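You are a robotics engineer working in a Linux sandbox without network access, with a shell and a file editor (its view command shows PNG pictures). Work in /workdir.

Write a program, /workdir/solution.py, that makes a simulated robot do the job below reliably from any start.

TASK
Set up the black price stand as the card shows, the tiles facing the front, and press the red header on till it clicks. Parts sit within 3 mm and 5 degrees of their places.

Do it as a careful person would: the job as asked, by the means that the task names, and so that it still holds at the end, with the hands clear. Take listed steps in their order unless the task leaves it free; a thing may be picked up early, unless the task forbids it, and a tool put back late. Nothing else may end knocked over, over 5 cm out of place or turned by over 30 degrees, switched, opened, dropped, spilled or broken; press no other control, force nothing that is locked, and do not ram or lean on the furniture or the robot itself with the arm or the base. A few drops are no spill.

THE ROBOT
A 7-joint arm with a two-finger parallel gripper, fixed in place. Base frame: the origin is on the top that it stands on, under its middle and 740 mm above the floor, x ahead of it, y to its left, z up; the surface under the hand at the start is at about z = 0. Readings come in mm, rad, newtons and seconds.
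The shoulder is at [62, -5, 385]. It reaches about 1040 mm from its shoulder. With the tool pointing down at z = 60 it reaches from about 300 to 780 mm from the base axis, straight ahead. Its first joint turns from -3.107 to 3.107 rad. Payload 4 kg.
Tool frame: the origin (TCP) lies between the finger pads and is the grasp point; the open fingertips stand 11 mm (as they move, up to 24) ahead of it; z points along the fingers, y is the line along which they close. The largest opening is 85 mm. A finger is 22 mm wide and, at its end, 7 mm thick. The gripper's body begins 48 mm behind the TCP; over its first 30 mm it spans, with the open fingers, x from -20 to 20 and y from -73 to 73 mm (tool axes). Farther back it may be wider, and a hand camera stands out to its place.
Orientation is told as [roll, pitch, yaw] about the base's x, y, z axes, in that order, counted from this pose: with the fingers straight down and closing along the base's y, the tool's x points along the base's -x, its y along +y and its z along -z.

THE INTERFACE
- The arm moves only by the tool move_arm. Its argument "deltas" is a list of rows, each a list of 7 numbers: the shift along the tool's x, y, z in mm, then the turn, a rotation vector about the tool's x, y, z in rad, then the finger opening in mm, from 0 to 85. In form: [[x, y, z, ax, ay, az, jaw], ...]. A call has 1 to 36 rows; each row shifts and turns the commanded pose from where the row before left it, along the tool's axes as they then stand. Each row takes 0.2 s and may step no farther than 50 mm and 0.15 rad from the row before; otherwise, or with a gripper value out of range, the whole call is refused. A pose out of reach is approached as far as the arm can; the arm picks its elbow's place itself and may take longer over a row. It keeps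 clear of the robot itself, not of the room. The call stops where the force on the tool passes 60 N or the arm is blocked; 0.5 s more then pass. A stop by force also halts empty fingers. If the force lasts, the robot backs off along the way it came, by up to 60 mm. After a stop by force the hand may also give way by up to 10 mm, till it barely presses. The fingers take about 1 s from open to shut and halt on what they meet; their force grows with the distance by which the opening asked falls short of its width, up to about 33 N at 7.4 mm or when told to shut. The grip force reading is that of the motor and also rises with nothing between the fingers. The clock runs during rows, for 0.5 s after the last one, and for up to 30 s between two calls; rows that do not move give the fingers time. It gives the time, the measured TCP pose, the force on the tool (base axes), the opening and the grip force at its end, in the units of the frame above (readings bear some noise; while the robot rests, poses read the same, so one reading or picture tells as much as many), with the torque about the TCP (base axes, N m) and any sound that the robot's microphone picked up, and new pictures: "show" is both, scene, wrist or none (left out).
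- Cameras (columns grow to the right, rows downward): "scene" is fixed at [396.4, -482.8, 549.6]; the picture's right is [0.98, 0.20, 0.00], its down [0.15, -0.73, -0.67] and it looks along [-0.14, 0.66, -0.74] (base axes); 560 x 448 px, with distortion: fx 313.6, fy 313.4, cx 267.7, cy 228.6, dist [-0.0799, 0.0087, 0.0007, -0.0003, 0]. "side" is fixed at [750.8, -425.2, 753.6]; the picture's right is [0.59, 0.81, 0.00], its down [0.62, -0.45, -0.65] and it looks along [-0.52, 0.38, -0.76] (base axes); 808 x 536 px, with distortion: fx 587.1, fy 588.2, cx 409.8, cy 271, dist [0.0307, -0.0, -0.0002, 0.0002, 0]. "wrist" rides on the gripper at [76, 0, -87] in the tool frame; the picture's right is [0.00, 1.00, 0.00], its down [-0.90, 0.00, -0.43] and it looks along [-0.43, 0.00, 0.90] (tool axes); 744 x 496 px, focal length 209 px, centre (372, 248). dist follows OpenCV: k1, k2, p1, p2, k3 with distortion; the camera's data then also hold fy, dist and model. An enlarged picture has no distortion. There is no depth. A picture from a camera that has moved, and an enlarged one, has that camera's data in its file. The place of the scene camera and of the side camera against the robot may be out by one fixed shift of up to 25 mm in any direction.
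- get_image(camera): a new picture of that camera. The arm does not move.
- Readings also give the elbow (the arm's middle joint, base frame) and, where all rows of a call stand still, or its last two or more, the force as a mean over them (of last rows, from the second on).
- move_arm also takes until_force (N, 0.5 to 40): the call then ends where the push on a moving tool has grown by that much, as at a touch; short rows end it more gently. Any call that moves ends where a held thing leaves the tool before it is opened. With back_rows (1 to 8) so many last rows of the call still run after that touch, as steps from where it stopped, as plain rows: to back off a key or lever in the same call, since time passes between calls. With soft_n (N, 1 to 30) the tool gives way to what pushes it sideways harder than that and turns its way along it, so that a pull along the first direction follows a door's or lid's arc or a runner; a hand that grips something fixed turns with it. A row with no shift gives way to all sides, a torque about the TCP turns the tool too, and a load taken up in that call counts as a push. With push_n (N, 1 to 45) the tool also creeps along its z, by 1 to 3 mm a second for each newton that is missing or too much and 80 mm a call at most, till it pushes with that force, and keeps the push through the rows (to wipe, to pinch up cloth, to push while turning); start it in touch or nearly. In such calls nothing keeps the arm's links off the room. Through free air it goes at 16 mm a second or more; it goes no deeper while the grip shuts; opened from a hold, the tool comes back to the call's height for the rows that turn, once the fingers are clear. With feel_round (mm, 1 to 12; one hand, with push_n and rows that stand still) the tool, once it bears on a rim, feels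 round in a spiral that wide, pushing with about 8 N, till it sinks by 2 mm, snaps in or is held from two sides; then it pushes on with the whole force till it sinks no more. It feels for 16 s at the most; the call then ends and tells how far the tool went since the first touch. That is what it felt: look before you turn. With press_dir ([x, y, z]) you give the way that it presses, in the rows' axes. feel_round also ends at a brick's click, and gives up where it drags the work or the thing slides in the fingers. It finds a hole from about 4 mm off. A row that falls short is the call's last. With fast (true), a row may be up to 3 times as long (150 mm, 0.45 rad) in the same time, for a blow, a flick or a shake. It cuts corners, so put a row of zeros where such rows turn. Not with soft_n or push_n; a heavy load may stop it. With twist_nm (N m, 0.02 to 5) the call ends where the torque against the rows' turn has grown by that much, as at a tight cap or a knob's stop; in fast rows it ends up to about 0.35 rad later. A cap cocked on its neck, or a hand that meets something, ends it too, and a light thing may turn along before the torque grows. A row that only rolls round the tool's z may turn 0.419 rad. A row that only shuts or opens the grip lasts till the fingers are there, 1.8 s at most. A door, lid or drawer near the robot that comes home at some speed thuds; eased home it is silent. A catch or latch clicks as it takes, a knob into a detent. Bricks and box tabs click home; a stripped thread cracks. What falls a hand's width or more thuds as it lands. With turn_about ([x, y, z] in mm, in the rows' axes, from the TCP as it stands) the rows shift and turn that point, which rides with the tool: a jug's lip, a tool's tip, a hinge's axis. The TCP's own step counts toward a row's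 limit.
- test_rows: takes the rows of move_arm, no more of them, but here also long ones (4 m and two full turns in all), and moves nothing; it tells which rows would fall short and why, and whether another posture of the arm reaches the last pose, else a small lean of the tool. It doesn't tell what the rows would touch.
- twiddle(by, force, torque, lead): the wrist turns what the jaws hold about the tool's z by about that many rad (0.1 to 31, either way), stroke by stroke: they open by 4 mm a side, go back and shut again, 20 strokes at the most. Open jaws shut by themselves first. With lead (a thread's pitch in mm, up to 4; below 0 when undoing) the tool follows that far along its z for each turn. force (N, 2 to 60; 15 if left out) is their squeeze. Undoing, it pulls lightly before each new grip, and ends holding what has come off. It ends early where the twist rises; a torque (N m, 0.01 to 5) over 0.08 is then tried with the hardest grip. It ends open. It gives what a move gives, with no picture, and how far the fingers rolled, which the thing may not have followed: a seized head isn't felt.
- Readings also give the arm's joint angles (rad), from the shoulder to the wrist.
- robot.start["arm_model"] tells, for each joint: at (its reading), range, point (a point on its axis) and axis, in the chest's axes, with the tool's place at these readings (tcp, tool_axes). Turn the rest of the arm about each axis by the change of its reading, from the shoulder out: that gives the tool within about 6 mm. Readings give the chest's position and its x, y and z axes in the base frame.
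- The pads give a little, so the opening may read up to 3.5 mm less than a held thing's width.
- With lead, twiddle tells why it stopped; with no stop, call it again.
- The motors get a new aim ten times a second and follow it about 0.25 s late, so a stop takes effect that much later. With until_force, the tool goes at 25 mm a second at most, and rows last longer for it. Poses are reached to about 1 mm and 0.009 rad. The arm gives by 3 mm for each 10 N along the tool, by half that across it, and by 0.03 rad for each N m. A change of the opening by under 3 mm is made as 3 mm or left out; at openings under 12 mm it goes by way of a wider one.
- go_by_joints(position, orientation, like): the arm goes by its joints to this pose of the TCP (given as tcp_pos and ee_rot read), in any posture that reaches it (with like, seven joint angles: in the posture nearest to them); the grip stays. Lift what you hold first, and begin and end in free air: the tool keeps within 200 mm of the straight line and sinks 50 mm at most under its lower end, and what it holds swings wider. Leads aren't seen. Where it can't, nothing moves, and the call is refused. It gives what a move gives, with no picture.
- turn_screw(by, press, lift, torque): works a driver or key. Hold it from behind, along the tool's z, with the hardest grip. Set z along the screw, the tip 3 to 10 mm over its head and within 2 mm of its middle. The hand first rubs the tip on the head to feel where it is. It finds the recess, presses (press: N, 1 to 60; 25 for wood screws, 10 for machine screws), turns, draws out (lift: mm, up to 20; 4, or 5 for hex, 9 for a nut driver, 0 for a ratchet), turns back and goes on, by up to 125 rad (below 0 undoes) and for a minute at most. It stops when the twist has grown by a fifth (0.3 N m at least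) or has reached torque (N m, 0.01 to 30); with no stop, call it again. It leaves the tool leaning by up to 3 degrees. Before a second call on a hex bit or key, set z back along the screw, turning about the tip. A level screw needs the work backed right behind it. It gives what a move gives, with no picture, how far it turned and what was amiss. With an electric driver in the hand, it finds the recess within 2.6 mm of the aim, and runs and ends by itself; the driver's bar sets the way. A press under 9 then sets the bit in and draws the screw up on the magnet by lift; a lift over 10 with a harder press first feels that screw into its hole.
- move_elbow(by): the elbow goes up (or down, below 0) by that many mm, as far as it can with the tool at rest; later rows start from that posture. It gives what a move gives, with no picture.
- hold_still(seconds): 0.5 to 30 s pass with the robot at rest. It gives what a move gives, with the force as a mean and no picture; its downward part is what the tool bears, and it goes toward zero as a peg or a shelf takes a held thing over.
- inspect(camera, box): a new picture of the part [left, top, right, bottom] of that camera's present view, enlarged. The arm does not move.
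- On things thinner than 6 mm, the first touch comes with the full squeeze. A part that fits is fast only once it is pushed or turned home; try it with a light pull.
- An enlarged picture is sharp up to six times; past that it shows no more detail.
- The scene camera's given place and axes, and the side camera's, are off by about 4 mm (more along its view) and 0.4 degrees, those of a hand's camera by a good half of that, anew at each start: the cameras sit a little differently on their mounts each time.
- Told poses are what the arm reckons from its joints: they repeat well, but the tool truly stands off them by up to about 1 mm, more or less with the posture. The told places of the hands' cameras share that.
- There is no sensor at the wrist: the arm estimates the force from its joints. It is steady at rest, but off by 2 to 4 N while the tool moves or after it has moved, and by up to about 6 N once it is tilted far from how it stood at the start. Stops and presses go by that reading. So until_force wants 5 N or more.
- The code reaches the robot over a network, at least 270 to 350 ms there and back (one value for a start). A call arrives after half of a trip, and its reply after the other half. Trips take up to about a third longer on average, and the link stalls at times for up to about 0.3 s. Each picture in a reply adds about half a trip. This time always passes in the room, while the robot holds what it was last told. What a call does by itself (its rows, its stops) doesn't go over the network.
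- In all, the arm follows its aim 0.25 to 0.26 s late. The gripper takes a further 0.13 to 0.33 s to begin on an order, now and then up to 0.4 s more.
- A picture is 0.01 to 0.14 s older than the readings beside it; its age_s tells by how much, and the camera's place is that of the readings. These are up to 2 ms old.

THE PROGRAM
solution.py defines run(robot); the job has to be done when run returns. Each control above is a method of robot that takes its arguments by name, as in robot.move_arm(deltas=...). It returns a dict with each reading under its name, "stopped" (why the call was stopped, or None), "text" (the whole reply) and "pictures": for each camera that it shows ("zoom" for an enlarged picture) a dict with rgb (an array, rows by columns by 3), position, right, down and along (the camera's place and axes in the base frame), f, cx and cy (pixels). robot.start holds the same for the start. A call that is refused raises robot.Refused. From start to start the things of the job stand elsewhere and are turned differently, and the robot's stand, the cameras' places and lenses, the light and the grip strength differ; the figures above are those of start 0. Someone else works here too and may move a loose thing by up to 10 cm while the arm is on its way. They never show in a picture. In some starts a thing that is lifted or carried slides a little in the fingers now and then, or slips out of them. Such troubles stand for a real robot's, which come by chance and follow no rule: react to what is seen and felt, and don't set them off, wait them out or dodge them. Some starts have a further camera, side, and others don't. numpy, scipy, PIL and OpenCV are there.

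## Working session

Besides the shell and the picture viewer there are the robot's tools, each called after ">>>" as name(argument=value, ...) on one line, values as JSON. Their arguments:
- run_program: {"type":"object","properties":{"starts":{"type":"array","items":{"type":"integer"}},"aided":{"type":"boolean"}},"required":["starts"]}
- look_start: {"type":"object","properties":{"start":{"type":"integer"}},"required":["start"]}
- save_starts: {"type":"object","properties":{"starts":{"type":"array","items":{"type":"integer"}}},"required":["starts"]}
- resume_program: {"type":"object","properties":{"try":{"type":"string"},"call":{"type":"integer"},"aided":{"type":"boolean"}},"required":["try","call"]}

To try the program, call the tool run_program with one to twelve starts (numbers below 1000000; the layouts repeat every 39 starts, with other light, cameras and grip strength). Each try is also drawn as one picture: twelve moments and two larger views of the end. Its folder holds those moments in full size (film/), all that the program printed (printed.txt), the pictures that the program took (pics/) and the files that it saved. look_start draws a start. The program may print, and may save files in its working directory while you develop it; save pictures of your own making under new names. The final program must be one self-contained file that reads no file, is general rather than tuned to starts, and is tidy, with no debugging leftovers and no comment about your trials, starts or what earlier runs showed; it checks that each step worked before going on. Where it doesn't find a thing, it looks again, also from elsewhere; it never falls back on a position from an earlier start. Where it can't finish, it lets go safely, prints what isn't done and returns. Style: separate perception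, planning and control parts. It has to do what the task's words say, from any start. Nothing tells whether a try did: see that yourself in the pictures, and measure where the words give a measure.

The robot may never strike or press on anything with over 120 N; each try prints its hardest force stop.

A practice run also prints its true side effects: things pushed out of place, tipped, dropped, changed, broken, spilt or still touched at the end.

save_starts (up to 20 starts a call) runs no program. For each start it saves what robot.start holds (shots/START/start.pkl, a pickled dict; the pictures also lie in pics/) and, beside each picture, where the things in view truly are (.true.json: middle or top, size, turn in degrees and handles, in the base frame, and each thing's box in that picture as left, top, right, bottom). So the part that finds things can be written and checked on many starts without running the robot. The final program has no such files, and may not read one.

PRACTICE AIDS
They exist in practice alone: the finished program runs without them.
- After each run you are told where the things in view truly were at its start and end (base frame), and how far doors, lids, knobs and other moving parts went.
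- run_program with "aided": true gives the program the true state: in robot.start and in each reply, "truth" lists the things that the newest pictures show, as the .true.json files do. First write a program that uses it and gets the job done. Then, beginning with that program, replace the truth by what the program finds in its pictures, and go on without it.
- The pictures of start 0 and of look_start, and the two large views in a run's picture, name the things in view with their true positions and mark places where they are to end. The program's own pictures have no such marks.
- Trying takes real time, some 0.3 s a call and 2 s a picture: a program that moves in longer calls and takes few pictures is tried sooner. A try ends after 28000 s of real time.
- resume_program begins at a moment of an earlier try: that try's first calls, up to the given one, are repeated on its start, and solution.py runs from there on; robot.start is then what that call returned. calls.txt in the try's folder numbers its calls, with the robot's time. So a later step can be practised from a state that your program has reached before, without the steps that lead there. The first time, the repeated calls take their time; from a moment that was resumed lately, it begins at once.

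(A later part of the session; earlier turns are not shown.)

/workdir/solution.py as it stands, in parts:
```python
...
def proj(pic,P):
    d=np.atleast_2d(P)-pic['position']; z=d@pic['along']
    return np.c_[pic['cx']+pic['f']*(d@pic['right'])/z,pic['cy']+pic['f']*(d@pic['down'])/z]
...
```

```bash
cd /workdir; mkdir -p src; cat > src/1_geometry.py <<'E'
"""Set up the price stand as the card shows and press the red header on.

The program has five parts: geometry (frames, boxes, the things' shapes), perception (finding,
measuring and reading things in pictures), planning (postures, routes, viewpoints, grasps),
control (the arm's calls) and the job itself. Lengths are in mm, angles in rad, and a pose is a
4 x 4 matrix in the robot's base frame.
"""
import itertools
from dataclasses import dataclass, field

import cv2
import numpy as np
from scipy.spatial.transform import Rotation

# ======================================================================================
# Geometry
# ======================================================================================

X, Y, Z = np.eye(3)
inverse = np.linalg.inv
POINTING_DOWN = np.diag([-1.0, 1.0, -1.0, 1.0])
SIGNS = np.array(list(itertools.product((-1.0, 1.0), repeat=3)))


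class Trouble(Exception):
    """A step that did not work."""


def frame(origin=(0, 0, 0), turn=(0, 0, 0)):
    pose = np.eye(4)
    pose[:3, :3] = Rotation.from_rotvec(turn).as_matrix()
    pose[:3, 3] = origin
    return pose


def frame_of_axes(origin, x, y, z):
    pose = np.eye(4)
    pose[:3] = np.column_stack([x, y, z, origin])
    return pose


def level(x, y, yaw, z=0.0):
    return frame((x, y, z), yaw * Z)


def raised(pose, height):
    return frame(height * Z) @ pose


def carry(pose, points):
    return points @ pose[:3, :3].T + pose[:3, 3]


def unit(vectors):
    return vectors / np.maximum(np.linalg.norm(vectors, axis=-1, keepdims=True), 1e-9)


def apart(a, b):
    """The distance and the angle between two poses."""
    turn = Rotation.from_matrix(a[:3, :3].T @ b[:3, :3])
    return np.linalg.norm(a[:3, 3] - b[:3, 3]), turn.magnitude()


def ramp(value, zero, one):
    return np.clip((value - zero) / (one - zero), 0.0, 1.0)


HALF_TURN = frame(turn=np.pi * Z)


class Boxes:
    """A set of oriented boxes, for collisions and for lines of sight."""

    def __init__(self, frames=(), halves=()):
        self.frames = np.reshape(frames, (-1, 4, 4))
        self.halves = np.reshape(halves, (-1, 3))

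    @classmethod
    def spanning(cls, *spans):
        """Boxes along the axes, each given as (x0, x1, y0, y1, z0, z1)."""
        spans = np.reshape(spans, (-1, 3, 2)).astype(float)
        return cls([frame(span.mean(1)) for span in spans], np.ptp(spans, axis=2) / 2)

    @classmethod
    def bar(cls, start, end, across, half_across, half_thick):
        """A bar from start to end whose width lies along the direction `across`."""
        start, end = np.asarray(start, float), np.asarray(end, float)
        z = unit(end - start)
        x = unit(across - z * (across @ z))
        pose = frame_of_axes((start + end) / 2, x, np.cross(z, x), z)
        return cls([pose], [half_across, half_thick, np.linalg.norm(end - start) / 2 + half_thick])

    def __add__(self, other):
        return Boxes(np.concatenate([self.frames, other.frames]),
                     np.concatenate([self.halves, other.halves]))

    def at(self, pose):
        return Boxes(pose @ self.frames, self.halves)

    def grown(self, by):
        return Boxes(self.frames, self.halves + by)

    def corners(self):
        return np.concatenate([carry(f, SIGNS * h) for f, h in zip(self.frames, self.halves)])

    def hide(self, points, eyes):
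        """Whether a box lies between each point and its eye."""
        hidden = np.zeros(np.broadcast_shapes(points.shape, np.shape(eyes))[:-1], bool)
        for back, half in zip(inverse(self.frames), self.halves):
            start = carry(back, points)
            way = carry(back, eyes) - start
            way = np.where(np.abs(way) < 1e-6, 1e-6, way)
            one, two = (-half - start) / way, (half - start) / way
            enter, leave = np.minimum(one, two).max(-1), np.maximum(one, two).min(-1)
            hidden |= np.maximum(enter, 0) < np.minimum(leave, 1)
        return hidden

    def clearance(self, frames, halves, most=40.0):
        """For each row of `frames` (rows, boxes, 4, 4), a lower bound of its gap to these boxes."""
        rows, count = frames.shape[:2]
        gaps = np.full(rows, most)
        frames, halves = frames.reshape(-1, 4, 4), np.tile(halves, (rows, 1))
        radii = np.linalg.norm(halves, axis=1)
        for back, half in zip(inverse(self.frames), self.halves):
            centres = carry(back, frames[:, :3, 3])
            near = np.flatnonzero((np.abs(centres) - half).max(1) - radii < most)
            axes = (back[:3, :3] @ frames[near, :3, :3]).transpose(0, 2, 1)
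            own = np.broadcast_to(np.eye(3), axes.shape)
            crossed = np.cross(axes[:, :, None], own[:, None]).reshape(-1, 9, 3)
            ways = unit(np.concatenate([own, axes, crossed], axis=1))
            spread = np.abs(ways @ axes.transpose(0, 2, 1)) @ halves[near, :, None]
            gap = np.abs(ways @ centres[near, :, None]) - spread
            gap = gap[..., 0] - np.abs(ways) @ half
            gap[np.linalg.norm(ways, axis=2) < 0.5] = -np.inf
            np.minimum.at(gaps, near // count, gap.max(1))
        return gaps


def box_edges(boxes):
    """Each edge as (start, end, normal of one face, normal of the other)."""
    edges = []
    for pose, half in zip(boxes.frames, boxes.halves):
        axes = pose[:3, :3].T
        for k, i, j in itertools.product(range(3), (-1, 1), (-1, 1)):
            a, b = (k + 1) % 3, (k + 2) % 3
            middle = pose[:3, 3] + i * half[a] * axes[a] + j * half[b] * axes[b]
            reach = half[k] * axes[k]
            edges.append((middle - reach, middle + reach, i * axes[a], j * axes[b]))
    return edges


def drawn_edges(plane, x0, x1, y0, y1):
    """The sides of a rectangle in the x-y plane of the pose `plane`."""
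    ring = carry(plane, np.array([(x0, y0, 0), (x1, y0, 0), (x1, y1, 0), (x0, y1, 0)], float))
    return [(ring[i - 1], ring[i], plane[:3, 2], plane[:3, 2]) for i in range(4)]


class Shape:
    """A thing's solid boxes, and its edges cut into short pieces of five points each."""

    def __init__(self, solids, edges=None, piece=12.0):
        self.solids = solids
        pieces, faces = [], []
        for start, end, one, two in box_edges(solids) if edges is None else edges:
            length = np.linalg.norm(end - start)
            count = max(2, round(length / piece))
            steps = np.linspace(1.5, length - 1.5, 5 * count)[:, None]
            pieces += list((start + steps * unit(end - start)).reshape(count, 5, 3))
            faces += [(one, two)] * count
        self.pieces, self.faces = np.array(pieces), np.array(faces)


# Every thing has its length along x and shows its front towards -y. Tiles and the header have
# their origin in their middle; the stand, the holders and the card have it under their middle.

TILE = Shape(Boxes.spanning((-20, 20, -7, 7, -30, 30)), piece=8.0)
TILE_FACE = frame((0, -7, 4), np.pi / 2 * X)
TILE_TOP = frame(30 * Z)

HEADER = Shape(Boxes.spanning((-114, 114, -11, 11, -18, 18)))
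HEADER_FACE = frame(-11 * Y, np.pi / 2 * X)
HEADER_UNDERSIDE = frame(-18 * Z, np.pi * X)

STAND_TOP, POST_X, PEG_TOP = 28.0, 104.0, 84.0
SLOTS = [frame((x, 0, 43)) for x in (-69, -23, 23, 69)]
HEADER_SEAT = frame(92 * Z)
STAND_FRONT = frame((0, -37.5, 14), np.pi / 2 * X)
STAND_BODY = Boxes.spanning((-120, 120, -37.5, 37.5, 0, STAND_TOP),
                            (-112, -96, -10, 10, STAND_TOP, 74), (96, 112, -10, 10, STAND_TOP, 74))
STAND_PEGS = Boxes.spanning((-108, -100, -4, 4, 74, PEG_TOP), (100, 108, -4, 4, 74, PEG_TOP))
STAND = Shape(STAND_BODY + STAND_PEGS, box_edges(STAND_BODY) + [
    edge for slot in SLOTS
    for edge in drawn_edges(frame((slot[0, 3], 0, STAND_TOP)), -21.8, 21.8, -8.8, 8.8)])

HOLDER_TOP = 18.0
HOLDER = Shape(Boxes.spanning((-70, 70, -62.5, 62.5, 0, HOLDER_TOP)))
POCKETS = [frame((x, y, 39)) for x in (-36, 36) for y in (-40, 40)]

CARD_FACE = frame(-96.5 * Y, np.radians(62) * X)
CARD_SHEET, CARD_TITLE = (-210, 210, 0, 300), (-210, 210, 258, 300)
CARD_BANNER, CARD_PLINTH = (-157, 157, 163, 203), (-168, 168, 37, 73)
CARD_CELLS = [CARD_FACE @ frame((x, 117, 0)) for x in (-97.5, -32.5, 32.5, 97.5)]
CARD = Shape(Boxes.spanning(CARD_SHEET + (-4, 0)).at(CARD_FACE)
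             + Boxes.spanning((-170, 170, 0, 97, 0, 170), (-210, 210, -80, 97, 0, 5)),
             [edge for area in (CARD_SHEET, CARD_TITLE, CARD_BANNER, CARD_PLINTH)
              for edge in drawn_edges(CARD_FACE, *area)], piece=25.0)

TABLE = Boxes.spanning((-2000, 2000, -2000, 2000, -100, 0))
ROBOT_BASE = Boxes.spanning((-95, 118, -130, 215, 64, 100), (-95, 100, -75, 150, 0, 64),
                            (14, 106, -50, 50, 100, 430), (-92, -28, 138, 202, 100, 1200))
SHOULDER = np.array([60.0, 0.0, 385.0])


def fingertip(opening):
    """How far the fingertips stand ahead of the TCP; the fingers swing on links of 57 mm."""
    return np.sqrt(57.4 ** 2 - (opening / 2 - 5.5) ** 2) - 32.9


def hand_boxes(opening):
    """The hand in the tool's frame: fingers, their links, palm, wrist and camera."""
    gap, tip = opening / 2, fingertip(opening)
    crank = (0, 57 + opening / 17, -64 - opening / 4)
    finger = (Boxes.spanning((-11, 11, gap, gap + 7, tip - 38, tip),
                             (-8, 8, gap + 7, gap + 14, tip - 45, tip - 3),
                             (-15, 15, gap + 1, gap + 24, tip - 54, tip - 38))
              + Boxes.bar((0, gap + 25.7, tip - 51), crank, X, 14, 7)
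              + Boxes.bar((0, gap + 7.7, tip - 44.5), (0, 13.2, -77.5), X, 19.5, 6))
    return finger + finger.at(HALF_TURN) + Boxes.spanning(
        (-20, 20, -22, 22, -66, -48), (-20, 20, -62, 62, -95, -64), (-38, 38, -38, 38, -140, -88),
        (-57, -37, -15, 15, -122, -86), (-45, 45, -45, 45, -350, -140), (40, 90, -52, 52, -175, -135))


HAND_CAMERA = Boxes.spanning((38, 102, -15, 15, -128, -84))


@dataclass(eq=False)
class Thing:
    name: str
    shape: Shape
    pose: np.ndarray
    carrier: "Thing" = None
    glyphs: list = field(default_factory=list)

    @property
    def boxes(self):
        return self.shape.solids.at(self.pose)

    @property
    def place(self):
        return self.pose[:3, 3]


def boxes_of(things):
    return sum((thing.boxes for thing in things), Boxes())
E
cat > src/2_perception.py <<'E'


# ======================================================================================
# Perception
# ======================================================================================

def sample(image, pixels):
    """The image at pixel positions (rows, columns, 2)."""
    maps = np.clip(pixels - 0.5, -1e4, 1e4).astype(np.float32)
    return cv2.remap(image, maps, None, cv2.INTER_LINEAR, borderMode=cv2.BORDER_REPLICATE)


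def camera_pose(picture):
    return frame_of_axes(*(picture[key] for key in ("position", "right", "down", "along")))


class Lens:
    """The wrist camera: its field of view, its told mount and the mount as calibrated."""

    def __init__(self, picture, tool):
        self.f, self.centre = picture["f"], np.array([picture["cx"], picture["cy"]])
        self.size = np.array(picture["rgb"].shape[1::-1])
        self.told = inverse(tool) @ camera_pose(picture)
        self.mount = self.told.copy()

    def pixels(self, in_tool):
        local = carry(inverse(self.mount), in_tool)
        return self.centre + self.f * local[..., :2] / np.maximum(local[..., 2:], 1e-3)

    def shows(self, in_tool, hand, border=12):
        pixels = self.pixels(in_tool)
        inside = ((pixels > border) & (pixels < self.size - border)).all(-1)
        return inside & ~hand.hide(in_tool, self.mount[:3, 3])


class View:
    """A picture of the wrist camera, whole or enlarged."""

    def __init__(self, picture, lens, opening):
        self.rgb = picture["rgb"].astype(np.float32)
        self.tones = np.sqrt(cv2.GaussianBlur(self.rgb, (0, 0), 0.6))
        self.f, self.centre = picture["f"], np.array([picture["cx"], picture["cy"]])
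        self.size = np.array(self.rgb.shape[1::-1])
        self.lens, self.tool = lens, camera_pose(picture) @ inverse(lens.told)
        self.hand = hand_boxes(opening).at(self.tool)

    @property
    def camera(self):
        return self.tool @ self.lens.mount

    @property
    def eye(self):
        return self.camera[:3, 3]

    def local(self, points):
        local = carry(inverse(self.camera), points)
        local[..., 2] = np.maximum(local[..., 2], 1e-3)
        return local

    def pixels(self, points):
        local = self.local(points)
        return self.centre + self.f * local[..., :2] / local[..., 2:]

    def shows(self, points, blockers, hand_margin=2.0):
        pixels = self.pixels(points)
        inside = ((pixels > 2) & (pixels < self.size - 2)).all(-1)
        return inside & ~(blockers + self.hand.grown(hand_margin)).hide(points, self.eye)

    def flatten(self, plane, half_x, half_y, step=0.25):
        """The picture of a rectangle in the x-y plane of `plane`, as seen squarely."""
        xs, ys = np.meshgrid(np.arange(-half_x, half_x, step), np.arange(half_y, -half_y, -step))
        return sample(self.rgb, self.pixels(carry(plane, np.dstack([xs, ys, 0 * xs]))))

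    def sharpness(self, plane, half_x, half_y, blockers):
        """Pixels per mm, the worse way, with which such a rectangle is seen; 0 if it is not."""
        grid = itertools.product(np.linspace(-half_x, half_x, 5), (-half_y, 0, half_y), [1.0])
        if not self.shows(carry(plane, np.array(list(grid))), blockers).all():
            return 0.0
        middle = plane[:3, 3]
        facing = unit(self.eye - middle) @ plane[:3, 2]
        return max(facing, 0.0) * self.f / np.linalg.norm(self.eye - middle)


# ---- Coarse search: colours and outlines, laid out on level planes -------------------

def colour_maps(view, blockers):
    """How red, wooden, dark and plain each pixel is, and whether it shows the table's things."""
    width, height = view.size
    columns, rows = np.meshgrid(np.arange(2, width, 4), np.arange(2, height, 4))
    rays = np.dstack([(np.dstack([columns, rows]) - view.centre) / view.f, np.ones(rows.shape)])
    rays = rays @ view.camera[:3, :3].T
    ground = view.eye + rays * (view.eye[2] / np.maximum(-rays[..., 2:], 0.05))
    free = ~(blockers + view.hand.grown(2)).hide(ground, view.eye)
    coarse = view.rgb[2::4, 2::4][free | (free.sum() < 50)]
    low, high = np.percentile(coarse.sum(1), [45, 85])
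    white = np.median(coarse[(coarse.sum(1) >= low) & (coarse.sum(1) <= high)], axis=0)
    r, g, b = np.moveaxis((view.rgb + 6) / (white + 6), 2, 0)
    redness, yellowness = (r - g) / r, (g - b) / r
    warmth = yellowness / np.maximum(redness, 0.05)
    red = ramp(redness, 0.14, 0.3) * ramp(warmth, 0.3, 0.15)
    wood = ramp(redness, 0.08, 0.16) * ramp(redness, 0.6, 0.5) * ramp(warmth, 0.1, 0.3)
    dark = ramp(np.maximum(r, g), 0.68, 0.42) * ramp(redness, 0.2, 0.1)
    plain = 1 - np.maximum.reduce([red, wood, dark])
    free = cv2.erode(cv2.resize(free.astype(np.float32), (width, height)), np.ones((3, 3)))
    return np.dstack([red, wood, dark, plain]).astype(np.float32) * 2 - 1, free


RED, WOOD, DARK, PLAIN, SIDE_X, SIDE_Y = range(6)


def patch(kind, weight, xs, ys, plane):
    """Probes (x, y, z, kind, weight) on a grid in the x-y plane of `plane`."""
    points = carry(plane, np.array(list(itertools.product(xs, ys, [0.0]))))
    return [(*point, kind, weight / len(points)) for point in points]


def top_probes(half_x, half_y, z, kind, margin):
    """A level top of one colour: its inside, its outline and the other colour round it."""
    plane, xs, ys = frame(z * Z), np.linspace(-half_x, half_x, 10), np.linspace(-half_y, half_y, 4)
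    share = half_x / (half_x + half_y)
    return (patch(kind, 0.35, 0.92 * xs, (-0.65 * half_y, 0.65 * half_y), plane)
            + patch(kind, -0.1, 0.8 * xs[::3], (-half_y - margin, half_y + margin), plane)
            + patch(kind, -0.1, (-half_x - margin, half_x + margin), 0.6 * ys[::3], plane)
            + patch(SIDE_Y, 0.3 * share + 0.075, 0.9 * xs, (-half_y, half_y), plane)
            + patch(SIDE_X, 0.375 - 0.3 * share, (-half_x, half_x), 0.7 * ys, plane))


STAND_PROBES = top_probes(120, 37.5, STAND_TOP, DARK, 25)
HOLDER_PROBES = top_probes(70, 62.5, HOLDER_TOP, WOOD, 20)
CARD_PROBES = (patch(RED, 0.2, np.linspace(-190, 190, 9), [268], CARD_FACE)
               + patch(PLAIN, 0.1, np.linspace(-190, 190, 7), [215], CARD_FACE)
               + patch(RED, 0.25, (-145, -120, -95, 95, 120, 145), [183], CARD_FACE)
               + patch(PLAIN, 0.15, (-190, 190), (55, 183), CARD_FACE)
               + patch(DARK, 0.25, (-155, -120, -85, 85, 120, 155), [55], CARD_FACE)
               + patch(PLAIN, 0.05, np.linspace(-190, 190, 7), [8], CARD_FACE))


class Search:
    """Scores every place and yaw of a thing within a square of the table."""

    def __init__(self, views, middle, half, step, blockers):
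        self.step, self.pad = step, int(np.ceil(240 / step))
        count = int(half / step) + self.pad
        self.xs, self.ys = (c + step * np.arange(-count, count + 1) for c in middle[:2])
        self.views = [(view, *colour_maps(view, blockers)) for view in views]
        self.layers = {}

    def layer(self, z):
        """At height z: the four colour maps, then the edge maps of twelve directions."""
        if z not in self.layers:
            xs, ys = np.meshgrid(self.xs, self.ys)
            points = np.dstack([xs, ys, np.full(xs.shape, float(z))])
            total = np.zeros((16, *xs.shape), np.float32)
            weights = np.full(xs.shape, 0.1, np.float32)
            for view, colours, free in self.views:
                pixels = view.pixels(points)
                weight = sample(free, pixels) * ((pixels > 0) & (pixels < view.size)).all(-1)
                blur = 0.4 * self.step * view.f / (view.eye[2] - z + 1e-3)
                tones = sample(cv2.GaussianBlur(view.tones, (0, 0), np.clip(blur, 0.3, 5)), pixels)
                slope_x, slope_y = (cv2.Sobel(tones, -1, i, 1 - i, scale=0.25) for i in (1, 0))
                slopes = [np.linalg.norm(slope_x * np.float32(np.cos(a)) + slope_y * np.float32(np.sin(a)),
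                                         axis=2) for a in np.arange(12) * np.pi / 12]
                sides = [np.maximum(s - t, 0) / (s + 0.7) for s, t in zip(slopes, np.roll(slopes, 6, 0))]
                total += weight * np.concatenate([np.moveaxis(sample(colours, pixels), 2, 0),
                                                  2 * np.array(sides) - 0.5])
                weights += weight
            self.layers[z] = total / weights
        return self.layers[z]

    def peaks(self, probes, count, turn=np.pi):
        """The best (score, level pose) of the thing that the probes describe."""
        pad, size = self.pad, len(self.xs) - 2 * self.pad
        reach = max(np.hypot(probe[0], probe[1]) for probe in probes)
        yaws = np.linspace(0, turn, int(turn * reach / self.step / 1.2), endpoint=False)
        scores = np.zeros((len(yaws), size, size), np.float32)
        for score, yaw in zip(scores, yaws):
            cos, sin = np.cos(yaw), np.sin(yaw)
            for x, y, z, kind, weight in probes:
                if kind >= SIDE_X:
                    kind = SIDE_X + (round(yaw * 12 / np.pi) + 6 * (kind - SIDE_X)) % 12
                column = pad + round((x * cos - y * sin) / self.step)
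                row = pad + round((x * sin + y * cos) / self.step)
                score += np.float32(weight) * self.layer(round(z))[kind, row:row + size, column:column + size]
        peaks = []
        for _ in range(count):
            k, row, column = np.unravel_index(scores.argmax(), scores.shape)
            peaks.append((scores[k, row, column], level(self.xs[column + pad], self.ys[row + pad], yaws[k])))
            same = np.abs((yaws - yaws[k] + turn / 2) % turn - turn / 2) < 0.4
            near = int(0.2 * reach / self.step) + 1
            scores[same, max(row - near, 0):row + near + 1, max(column - near, 0):column + near + 1] = -9
        return peaks


# ---- Fine measurement: a shape's edges are drawn onto the edges in the pictures ------

ON_TABLE = np.array([20, 20, 0.05, 2e-4, 2e-4, 0.2])
ON_TABLE_AS_SEEN = np.array([20, 20, 1.0, 0.003, 0.003, 0.2])
MOUNT_SLACK = np.array([2.0, 2.0, 2.0, 0.004, 0.004, 0.004])


class Fit:
    """One shape being measured. `slack` is how far its pose may differ from the guess, as three
    shifts and three turns about the axes of the pose `axes`."""

    def __init__(self, shape, pose, slack, blockers, axes=np.eye(4), hand_margin=2.0):
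        self.shape, self.guess, self.slack = shape, pose, slack
        self.blockers, self.axes, self.hand_margin = blockers, axes[:3, :3], hand_margin
        self.twist, self.match, self.seen = np.zeros(6), 0.0, 0

    @property
    def pose(self):
        pose = frame(turn=self.axes @ self.twist[3:]) @ self.guess
        pose[:3, 3] = self.guess[:3, 3] + self.axes @ self.twist[:3]
        return pose

    def visible_pieces(self, view):
        pose = self.pose
        pieces = carry(pose, self.shape.pieces)
        normals = self.shape.faces @ pose[:3, :3].T
        facing = (normals @ unit(view.eye - pieces[:, 2])[..., None])[..., 0].max(1) > 0.05
        blockers = self.blockers + self.shape.solids.at(pose).grown(-0.4)
        keep = facing & view.shows(pieces[:, ::2], blockers, self.hand_margin).all(1)
        keep &= np.linalg.norm(view.pixels(pieces[:, 4]) - view.pixels(pieces[:, 0]), axis=1) > 1.5
        return pieces[keep]

    def observe(self, view, reach):
        """For each visible piece of edge: its middle, the way in which a shift of it shows, how
        far the picture's edge lies that way, that edge's strength and the size of a pixel."""
        pieces = self.visible_pieces(view)
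        if len(pieces) == 0:
            return None
        pixels, local = view.pixels(pieces), view.local(pieces[:, 2])
        normals = unit(pixels[:, 4] - pixels[:, 0])[:, ::-1] * (-1, 1)
        scale = view.f / local[:, 2]
        span = np.maximum(reach * scale, 3.0)
        offsets = span[:, None] * np.linspace(-1, 1, 41)
        spots = pixels[:, :, None] + (offsets[..., None] * normals[:, None])[:, None]
        profiles = sample(view.tones, spots.reshape(-1, 41, 2)).reshape(-1, 5, 41, 3).mean(1)
        steps = np.linalg.norm(profiles[:, 2:] - profiles[:, :-2], axis=2)
        steps *= np.maximum(20 / span, 1)[:, None]
        ridge = (steps[:, 1:-1] >= steps[:, :-2]) & (steps[:, 1:-1] > steps[:, 2:])
        merit = ridge * steps[:, 1:-1] / (steps[:, 1:-1] + 1.5) * np.exp(-np.linspace(-1, 1, 37) ** 2)
        rows, best = np.arange(len(pieces)), merit.argmax(1)
        before, top, after = (steps[rows, best + i] for i in range(3))
        between = np.clip((before - after) / np.minimum(2 * (before + after - 2 * top), -1e-6), -1, 1)
        found = offsets[rows, best + 2] + between * span / 20
        ways = np.column_stack([normals, -(normals * local[:, :2]).sum(1) / local[:, 2]])
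        return pieces[:, 2], ways @ view.camera[:3, :3].T, found / scale, top * ridge[rows, best], 1 / scale


def align(fits, views, reaches=(6, 4, 2.5, 1.5, 1.0), lens=None):
    """Refines the fits' poses together, and with `lens` the camera's mount as well. Afterwards
    a fit's `match` is the share of its visible edges that the pictures bear out."""
    slack = np.concatenate([fit.slack for fit in fits] + [MOUNT_SLACK if lens else np.full(6, 1e-9)])
    mount_twist, mount = np.zeros(6), lens.mount.copy() if lens else None
    for reach in reaches:
        blocks = []
        for (k, fit), view in itertools.product(enumerate(fits), views):
            observed = fit.observe(view, reach)
            if observed is not None:
                points, ways, found, strength, pixel = observed
                slopes = np.zeros((len(points), len(slack)))
                for first, sign, pivot, axes in ((6 * k, 1, fit.pose[:3, 3], fit.axes),
                                                 (len(slack) - 6, -1, view.eye, view.camera[:3, :3])):
                    slopes[:, first:first + 3] = sign * ways @ axes
                    slopes[:, first + 3:first + 6] = sign * np.cross(points - pivot, ways) @ axes
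                blocks.append((slopes, found, strength, pixel, np.full(len(points), k)))
        if not blocks:
            return
        slopes, found, strength, pixel, owner = (np.concatenate(column) for column in zip(*blocks))
        twist = np.concatenate([fit.twist for fit in fits] + [mount_twist])
        noise, step = np.hypot(0.5 * pixel, 0.3), np.zeros(len(slack))
        for width in (1.0, 0.5, 0.25, 0.25, 0.25):
            miss = (found - slopes @ step) / np.maximum(width * reach, noise)
            weights = ramp(strength, 0.15, 1.0) / (1 + miss ** 2) / noise ** 2
            normal = slopes.T @ (weights[:, None] * slopes) + np.diag(slack ** -2.0)
            step = np.linalg.solve(normal, slopes.T @ (weights * found) - twist / slack ** 2)
        borne_out = (strength > 0.3) & (np.abs(found - slopes @ step) < np.maximum(0.8, 0.8 * pixel))
        for k, fit in enumerate(fits):
            fit.twist = fit.twist + step[6 * k:6 * k + 6]
            fit.seen = int((owner == k).sum())
            fit.match = borne_out[owner == k].sum() / max(fit.seen, 8)
        if lens:
            mount_twist = mount_twist + step[-6:]
            lens.mount = mount @ frame(mount_twist[:3], mount_twist[3:])


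def measure(shape, pose, slack, blockers, views, reaches=(6, 4, 2.5, 1.5, 1.0), **options):
    fit = Fit(shape, pose, slack, blockers, **options)
    align([fit], views, reaches)
    return fit


# ---- Reading print -------------------------------------------------------------------

def ink_of(flat, stroke):
    """How much darker than the paper round it each pixel is, from 0 to 1."""
    grey = cv2.GaussianBlur(flat.mean(2), (0, 0), 1.0)
    paper = cv2.morphologyEx(grey, cv2.MORPH_CLOSE, np.ones((stroke, stroke), np.uint8))
    return 1 - grey / np.maximum(paper, 1)


def glyph_in(flat, stroke):
    """The dark sign on a flattened picture, as (scaled ink, aspect); None if that is blank."""
    ink = ink_of(flat, stroke)
    count, labels, stats, _ = cv2.connectedComponentsWithStats(
        (ink > max(0.2, 0.45 * np.percentile(ink, 99.5))).astype(np.uint8))
    height, width = ink.shape
    inner = [i for i, (x, y, w, h, area) in enumerate(stats)
             if i and area > 0.004 * ink.size and min(x, y, width - x - w, height - y - h) > 0]
    rows, columns = np.nonzero(np.isin(labels, inner))
    if len(rows) < 0.015 * ink.size:
        return None
    sign = ink[rows.min():rows.max() + 1, columns.min():columns.max() + 1]
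    scaled = cv2.GaussianBlur(cv2.resize(sign, (24, 24), interpolation=cv2.INTER_AREA), (0, 0), 0.9)
    return unit((scaled - scaled.mean()).ravel()), sign.shape[1] / sign.shape[0]


def likeness(one, two):
    return one[0] @ two[0] - 0.3 * abs(np.log(one[1] / two[1]))


def sharpest(views, plane, half_x, half_y, blockers):
    """The best flattened picture of a rectangle, or None if no view shows it well."""
    grades = [view.sharpness(plane, half_x, half_y, blockers) for view in views]
    if not grades or max(grades) < 0.55:
        return None
    return views[int(np.argmax(grades))].flatten(plane, half_x, half_y)


def read_card(card, views, blockers):
    """The signs that the card shows, from left to right; None for one that can't be read."""
    flats = [sharpest(views, card.pose @ cell, 28, 38, blockers) for cell in CARD_CELLS]
    return [None if flat is None else glyph_in(flat, 61) for flat in flats]


def read_tile(pose, views, blockers):
    """A tile's pose with its printed face as the front, and the signs read on its face and on its
    top. None if the views do not tell."""
    sides = [pose, pose @ HALF_TURN]
    flats = [sharpest(views, side @ TILE_FACE, 18.5, 23, blockers) for side in sides]
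    glyphs = [None if flat is None else glyph_in(flat, 41) for flat in flats]
    fronts = [i for i in (0, 1) if glyphs[i]] or [
        i for i in (0, 1) if flats[i] is None and flats[1 - i] is not None]
    if len(fronts) != 1:
        return None
    front = sides[fronts[0]]
    top = sharpest(views, front @ TILE_TOP, 19, 6.5, blockers)
    signs = [sign for sign in (glyphs[fronts[0]], None if top is None else glyph_in(top, 17)) if sign]
    return (front, signs) if signs else None


def lettering(flat):
    """How much bright print the middle of a flattened strip has, against its blank ends."""
    grey = cv2.GaussianBlur(flat[..., :2].mean(2), (0, 0), 1.5)
    ground = cv2.morphologyEx(grey, cv2.MORPH_OPEN, np.ones((1, 61), np.uint8))
    bright = (grey - ground) / (ground + 20)
    left, one, two, right = np.array_split(bright, 4, axis=1)
    return np.percentile([one, two], 92) - np.percentile([left, right], 92)


def stand_front(pose, views, blockers):
    """The stand's pose with its lettered side as the front; None if the views do not tell."""
    sides = [pose, pose @ HALF_TURN]
    flats = [sharpest(views, side @ STAND_FRONT, 80, 8, blockers) for side in sides]
    marks = [None if flat is None else lettering(flat) for flat in flats]
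    for i in (0, 1):
        mine, other = marks[i], marks[1 - i]
        if mine is not None and mine > 0.15 + (other or 0):
            return sides[i]
        if mine is None and other is not None and other < 0.06:
            return sides[i]
    return None


def header_upright(pose, views, blockers):
    """The header's pose with its two holes in the underside; None if the views do not tell."""
    sides, depths = [pose, pose @ frame(turn=np.pi * X)], []
    for side in sides:
        holes = [sharpest(views, side @ HEADER_UNDERSIDE @ frame(x * X), 9, 9, blockers)
                 for x in (-POST_X, POST_X)]
        reds = [cv2.GaussianBlur(flat[..., 0], (0, 0), 3) for flat in holes if flat is not None]
        depths.append(np.mean([1 - red[24:48, 24:48].min() / np.median(red) for red in reds]) if reds else None)
    for i in (0, 1):
        mine, other = depths[i], depths[1 - i]
        if mine is not None and mine > 0.2 + (other or 0):
            return sides[i]
        if mine is None and other is not None and other < 0.12:
            return sides[i]
    return None
E
cat > build.sh <<'E'
#!/bin/bash
cd /workdir
cat src/[0-9]_*.py > solution.py
if [ -n "$1" ]; then cat dev/recorder.py >> solution.py; fi
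if [ -n "$2" ]; then cat $2 >> solution.py; fi
python3 -m py_compile solution.py && wc -l solution.py
E
chmod +x build.sh
```

```text
(no output)
```

```bash
cd /workdir && ls -la . src dev && cat build.sh && cat src/1_geometry.py
```

```text
.:
total 56
drwxr-xr-x  9 agent agent 4096 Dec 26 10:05 .
drwxr-xr-x 22 root  root  4096 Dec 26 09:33 ..
-rwxr-xr-x  1 agent agent  219 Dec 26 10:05 build.sh
drwxr-xr-x  2 agent agent 4096 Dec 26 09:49 dev
-rw-r--r--  1 agent agent  881 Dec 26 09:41 mont.py
drwxr-xr-x  2 agent agent 4096 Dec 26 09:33 pics
drwxr-xr-x  8 agent agent 4096 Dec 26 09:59 runs
drwxr-xr-x 40 agent agent 4096 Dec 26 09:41 shots
-rw-r--r--  1 agent agent 5522 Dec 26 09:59 solution.py
drwxr-xr-x  2 agent agent 4096 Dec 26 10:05 src
drwxr-xr-x  3 agent agent 4096 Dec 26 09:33 start0
drwxr-xr-x  2 agent agent 4096 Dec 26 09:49 tmp

dev:
total 32
drwxr-xr-x 2 agent agent 4096 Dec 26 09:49 .
drwxr-xr-x 9 agent agent 4096 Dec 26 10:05 ..
-rw-r--r-- 1 agent agent 2306 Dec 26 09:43 base.py
-rw-r--r-- 1 agent agent  600 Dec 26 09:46 ex.py
-rw-r--r-- 1 agent agent 1670 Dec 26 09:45 kin.py
-rw-r--r-- 1 agent agent 5702 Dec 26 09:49 meas.py
-rw-r--r-- 1 agent agent  318 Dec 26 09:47 show.py

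src:
total 40
drwxr-xr-x 2 agent agent  4096 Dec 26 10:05 .
drwxr-xr-x 9 agent agent  4096 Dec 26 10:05 ..
-rw-r--r-- 1 agent agent 10240 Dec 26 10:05 1_geometry.py
-rw-r--r-- 1 agent agent 20009 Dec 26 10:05 2_perception.py
#!/bin/bash
cd /workdir
cat src/[0-9]_*.py > solution.py
if [ -n "$1" ]; then cat dev/recorder.py >> solution.py; fi
if [ -n "$2" ]; then cat $2 >> solution.py; fi
python3 -m py_compile solution.py && wc -l solution.py
"""Set up the price stand as the card shows and press the red header on.

The program has five parts: geometry (frames, boxes, the things' shapes), perception (finding,
measuring and reading things in pictures), planning (postures, routes, viewpoints, grasps),
control (the arm's calls) and the job itself. Lengths are in mm, angles in rad, and a pose is a
4 x 4 matrix in the robot's base frame.
"""
import itertools
from dataclasses import dataclass, field

import cv2
import numpy as np
from scipy.spatial.transform import Rotation

# ======================================================================================
# Geometry
# ======================================================================================

X, Y, Z = np.eye(3)
inverse = np.linalg.inv
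POINTING_DOWN = np.diag([-1.0, 1.0, -1.0, 1.0])
SIGNS = np.array(list(itertools.product((-1.0, 1.0), repeat=3)))


class Trouble(Exception):
    """A step that did not work."""


def frame(origin=(0, 0, 0), turn=(0, 0, 0)):
    pose = np.eye(4)
    pose[:3, :3] = Rotation.from_rotvec(turn).as_matrix()
    pose[:3, 3] = origin
    return pose


def frame_of_axes(origin, x, y, z):
    pose = np.eye(4)
    pose[:3] = np.column_stack([x, y, z, origin])
    return pose


def level(x, y, yaw, z=0.0):
    return frame((x, y, z), yaw * Z)


def raised(pose, height):
    return frame(height * Z) @ pose


def carry(pose, points):
    return points @ pose[:3, :3].T + pose[:3, 3]


def unit(vectors):
    return vectors / np.maximum(np.linalg.norm(vectors, axis=-1, keepdims=True), 1e-9)


def apart(a, b):
    """The distance and the angle between two poses."""
    turn = Rotation.from_matrix(a[:3, :3].T @ b[:3, :3])
    return np.linalg.norm(a[:3, 3] - b[:3, 3]), turn.magnitude()


def ramp(value, zero, one):
    return np.clip((value - zero) / (one - zero), 0.0, 1.0)


HALF_TURN = frame(turn=np.pi * Z)


class Boxes:
    """A set of oriented boxes, for collisions and for lines of sight."""

    def __init__(self, frames=(), halves=()):
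        self.frames = np.reshape(frames, (-1, 4, 4))
        self.halves = np.reshape(halves, (-1, 3))

    @classmethod
    def spanning(cls, *spans):
        """Boxes along the axes, each given as (x0, x1, y0, y1, z0, z1)."""
        spans = np.reshape(spans, (-1, 3, 2)).astype(float)
        return cls([frame(span.mean(1)) for span in spans], np.ptp(spans, axis=2) / 2)

    @classmethod
    def bar(cls, start, end, across, half_across, half_thick):
        """A bar from start to end whose width lies along the direction `across`."""
        start, end = np.asarray(start, float), np.asarray(end, float)
        z = unit(end - start)
        x = unit(across - z * (across @ z))
        pose = frame_of_axes((start + end) / 2, x, np.cross(z, x), z)
        return cls([pose], [half_across, half_thick, np.linalg.norm(end - start) / 2 + half_thick])

    def __add__(self, other):
        return Boxes(np.concatenate([self.frames, other.frames]),
                     np.concatenate([self.halves, other.halves]))

    def at(self, pose):
        return Boxes(pose @ self.frames, self.halves)

    def grown(self, by):
        return Boxes(self.frames, self.halves + by)

    def corners(self):
        return np.concatenate([carry(f, SIGNS * h) for f, h in zip(self.frames, self.halves)])

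    def hide(self, points, eyes):
        """Whether a box lies between each point and its eye."""
        hidden = np.zeros(np.broadcast_shapes(points.shape, np.shape(eyes))[:-1], bool)
        for back, half in zip(inverse(self.frames), self.halves):
            start = carry(back, points)
            way = carry(back, eyes) - start
            way = np.where(np.abs(way) < 1e-6, 1e-6, way)
            one, two = (-half - start) / way, (half - start) / way
            enter, leave = np.minimum(one, two).max(-1), np.maximum(one, two).min(-1)
            hidden |= np.maximum(enter, 0) < np.minimum(leave, 1)
        return hidden

    def clearance(self, frames, halves, most=40.0):
        """For each row of `frames` (rows, boxes, 4, 4), a lower bound of its gap to these boxes."""
        rows, count = frames.shape[:2]
        gaps = np.full(rows, most)
        frames, halves = frames.reshape(-1, 4, 4), np.tile(halves, (rows, 1))
        radii = np.linalg.norm(halves, axis=1)
        for back, half in zip(inverse(self.frames), self.halves):
            centres = carry(back, frames[:, :3, 3])
            near = np.flatnonzero((np.abs(centres) - half).max(1) - radii < most)
            axes = (back[:3, :3] @ frames[near, :3, :3]).transpose(0, 2, 1)
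            own = np.broadcast_to(np.eye(3), axes.shape)
            crossed = np.cross(axes[:, :, None], own[:, None]).reshape(-1, 9, 3)
            ways = unit(np.concatenate([own, axes, crossed], axis=1))
            spread = np.abs(ways @ axes.transpose(0, 2, 1)) @ halves[near, :, None]
            gap = np.abs(ways @ centres[near, :, None]) - spread
            gap = gap[..., 0] - np.abs(ways) @ half
            gap[np.linalg.norm(ways, axis=2) < 0.5] = -np.inf
            np.minimum.at(gaps, near // count, gap.max(1))
        return gaps


def box_edges(boxes):
    """Each edge as (start, end, normal of one face, normal of the other)."""
    edges = []
    for pose, half in zip(boxes.frames, boxes.halves):
        axes = pose[:3, :3].T
        for k, i, j in itertools.product(range(3), (-1, 1), (-1, 1)):
            a, b = (k + 1) % 3, (k + 2) % 3
            middle = pose[:3, 3] + i * half[a] * axes[a] + j * half[b] * axes[b]
            reach = half[k] * axes[k]
            edges.append((middle - reach, middle + reach, i * axes[a], j * axes[b]))
    return edges


def drawn_edges(plane, x0, x1, y0, y1):
    """The sides of a rectangle in the x-y plane of the pose `plane`."""
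    ring = carry(plane, np.array([(x0, y0, 0), (x1, y0, 0), (x1, y1, 0), (x0, y1, 0)], float))
    return [(ring[i - 1], ring[i], plane[:3, 2], plane[:3, 2]) for i in range(4)]


class Shape:
    """A thing's solid boxes, and its edges cut into short pieces of five points each."""

    def __init__(self, solids, edges=None, piece=12.0):
        self.solids = solids
        pieces, faces = [], []
        for start, end, one, two in box_edges(solids) if edges is None else edges:
            length = np.linalg.norm(end - start)
            count = max(2, round(length / piece))
            steps = np.linspace(1.5, length - 1.5, 5 * count)[:, None]
            pieces += list((start + steps * unit(end - start)).reshape(count, 5, 3))
            faces += [(one, two)] * count
        self.pieces, self.faces = np.array(pieces), np.array(faces)


# Every thing has its length along x and shows its front towards -y. Tiles and the header have
# their origin in their middle; the stand, the holders and the card have it under their middle.

TILE = Shape(Boxes.spanning((-20, 20, -7, 7, -30, 30)), piece=8.0)
TILE_FACE = frame((0, -7, 4), np.pi / 2 * X)
TILE_TOP = frame(30 * Z)

HEADER = Shape(Boxes.spanning((-114, 114, -11, 11, -18, 18)))
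HEADER_FACE = frame(-11 * Y, np.pi / 2 * X)
HEADER_UNDERSIDE = frame(-18 * Z, np.pi * X)

STAND_TOP, POST_X, PEG_TOP = 28.0, 104.0, 84.0
SLOTS = [frame((x, 0, 43)) for x in (-69, -23, 23, 69)]
HEADER_SEAT = frame(92 * Z)
STAND_FRONT = frame((0, -37.5, 14), np.pi / 2 * X)
STAND_BODY = Boxes.spanning((-120, 120, -37.5, 37.5, 0, STAND_TOP),
                            (-112, -96, -10, 10, STAND_TOP, 74), (96, 112, -10, 10, STAND_TOP, 74))
STAND_PEGS = Boxes.spanning((-108, -100, -4, 4, 74, PEG_TOP), (100, 108, -4, 4, 74, PEG_TOP))
STAND = Shape(STAND_BODY + STAND_PEGS, box_edges(STAND_BODY) + [
    edge for slot in SLOTS
    for edge in drawn_edges(frame((slot[0, 3], 0, STAND_TOP)), -21.8, 21.8, -8.8, 8.8)])

HOLDER_TOP = 18.0
HOLDER = Shape(Boxes.spanning((-70, 70, -62.5, 62.5, 0, HOLDER_TOP)))
POCKETS = [frame((x, y, 39)) for x in (-36, 36) for y in (-40, 40)]

CARD_FACE = frame(-96.5 * Y, np.radians(62) * X)
CARD_SHEET, CARD_TITLE = (-210, 210, 0, 300), (-210, 210, 258, 300)
CARD_BANNER, CARD_PLINTH = (-157, 157, 163, 203), (-168, 168, 37, 73)
CARD_CELLS = [CARD_FACE @ frame((x, 117, 0)) for x in (-97.5, -32.5, 32.5, 97.5)]
CARD = Shape(Boxes.spanning(CARD_SHEET + (-4, 0)).at(CARD_FACE)
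             + Boxes.spanning((-170, 170, 0, 97, 0, 170), (-210, 210, -80, 97, 0, 5)),
             [edge for area in (CARD_SHEET, CARD_TITLE, CARD_BANNER, CARD_PLINTH)
              for edge in drawn_edges(CARD_FACE, *area)], piece=25.0)

TABLE = Boxes.spanning((-2000, 2000, -2000, 2000, -100, 0))
ROBOT_BASE = Boxes.spanning((-95, 118, -130, 215, 64, 100), (-95, 100, -75, 150, 0, 64),
                            (14, 106, -50, 50, 100, 430), (-92, -28, 138, 202, 100, 1200))
SHOULDER = np.array([60.0, 0.0, 385.0])


def fingertip(opening):
    """How far the fingertips stand ahead of the TCP; the fingers swing on links of 57 mm."""
    return np.sqrt(57.4 ** 2 - (opening / 2 - 5.5) ** 2) - 32.9


def hand_boxes(opening):
    """The hand in the tool's frame: fingers, their links, palm, wrist and camera."""
    gap, tip = opening / 2, fingertip(opening)
    crank = (0, 57 + opening / 17, -64 - opening / 4)
    finger = (Boxes.spanning((-11, 11, gap, gap + 7, tip - 38, tip),
                             (-8, 8, gap + 7, gap + 14, tip - 45, tip - 3),
                             (-15, 15, gap + 1, gap + 24, tip - 54, tip - 38))
              + Boxes.bar((0, gap + 25.7, tip - 51), crank, X, 14, 7)
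              + Boxes.bar((0, gap + 7.7, tip - 44.5), (0, 13.2, -77.5), X, 19.5, 6))
    return finger + finger.at(HALF_TURN) + Boxes.spanning(
        (-20, 20, -22, 22, -66, -48), (-20, 20, -62, 62, -95, -64), (-38, 38, -38, 38, -140, -88),
        (-57, -37, -15, 15, -122, -86), (-45, 45, -45, 45, -350, -140), (40, 90, -52, 52, -175, -135))


HAND_CAMERA = Boxes.spanning((38, 102, -15, 15, -128, -84))


@dataclass(eq=False)
class Thing:
    name: str
    shape: Shape
    pose: np.ndarray
    carrier: "Thing" = None
    glyphs: list = field(default_factory=list)

    @property
    def boxes(self):
        return self.shape.solids.at(self.pose)

    @property
    def place(self):
        return self.pose[:3, 3]


def boxes_of(things):
    return sum((thing.boxes for thing in things), Boxes())
```

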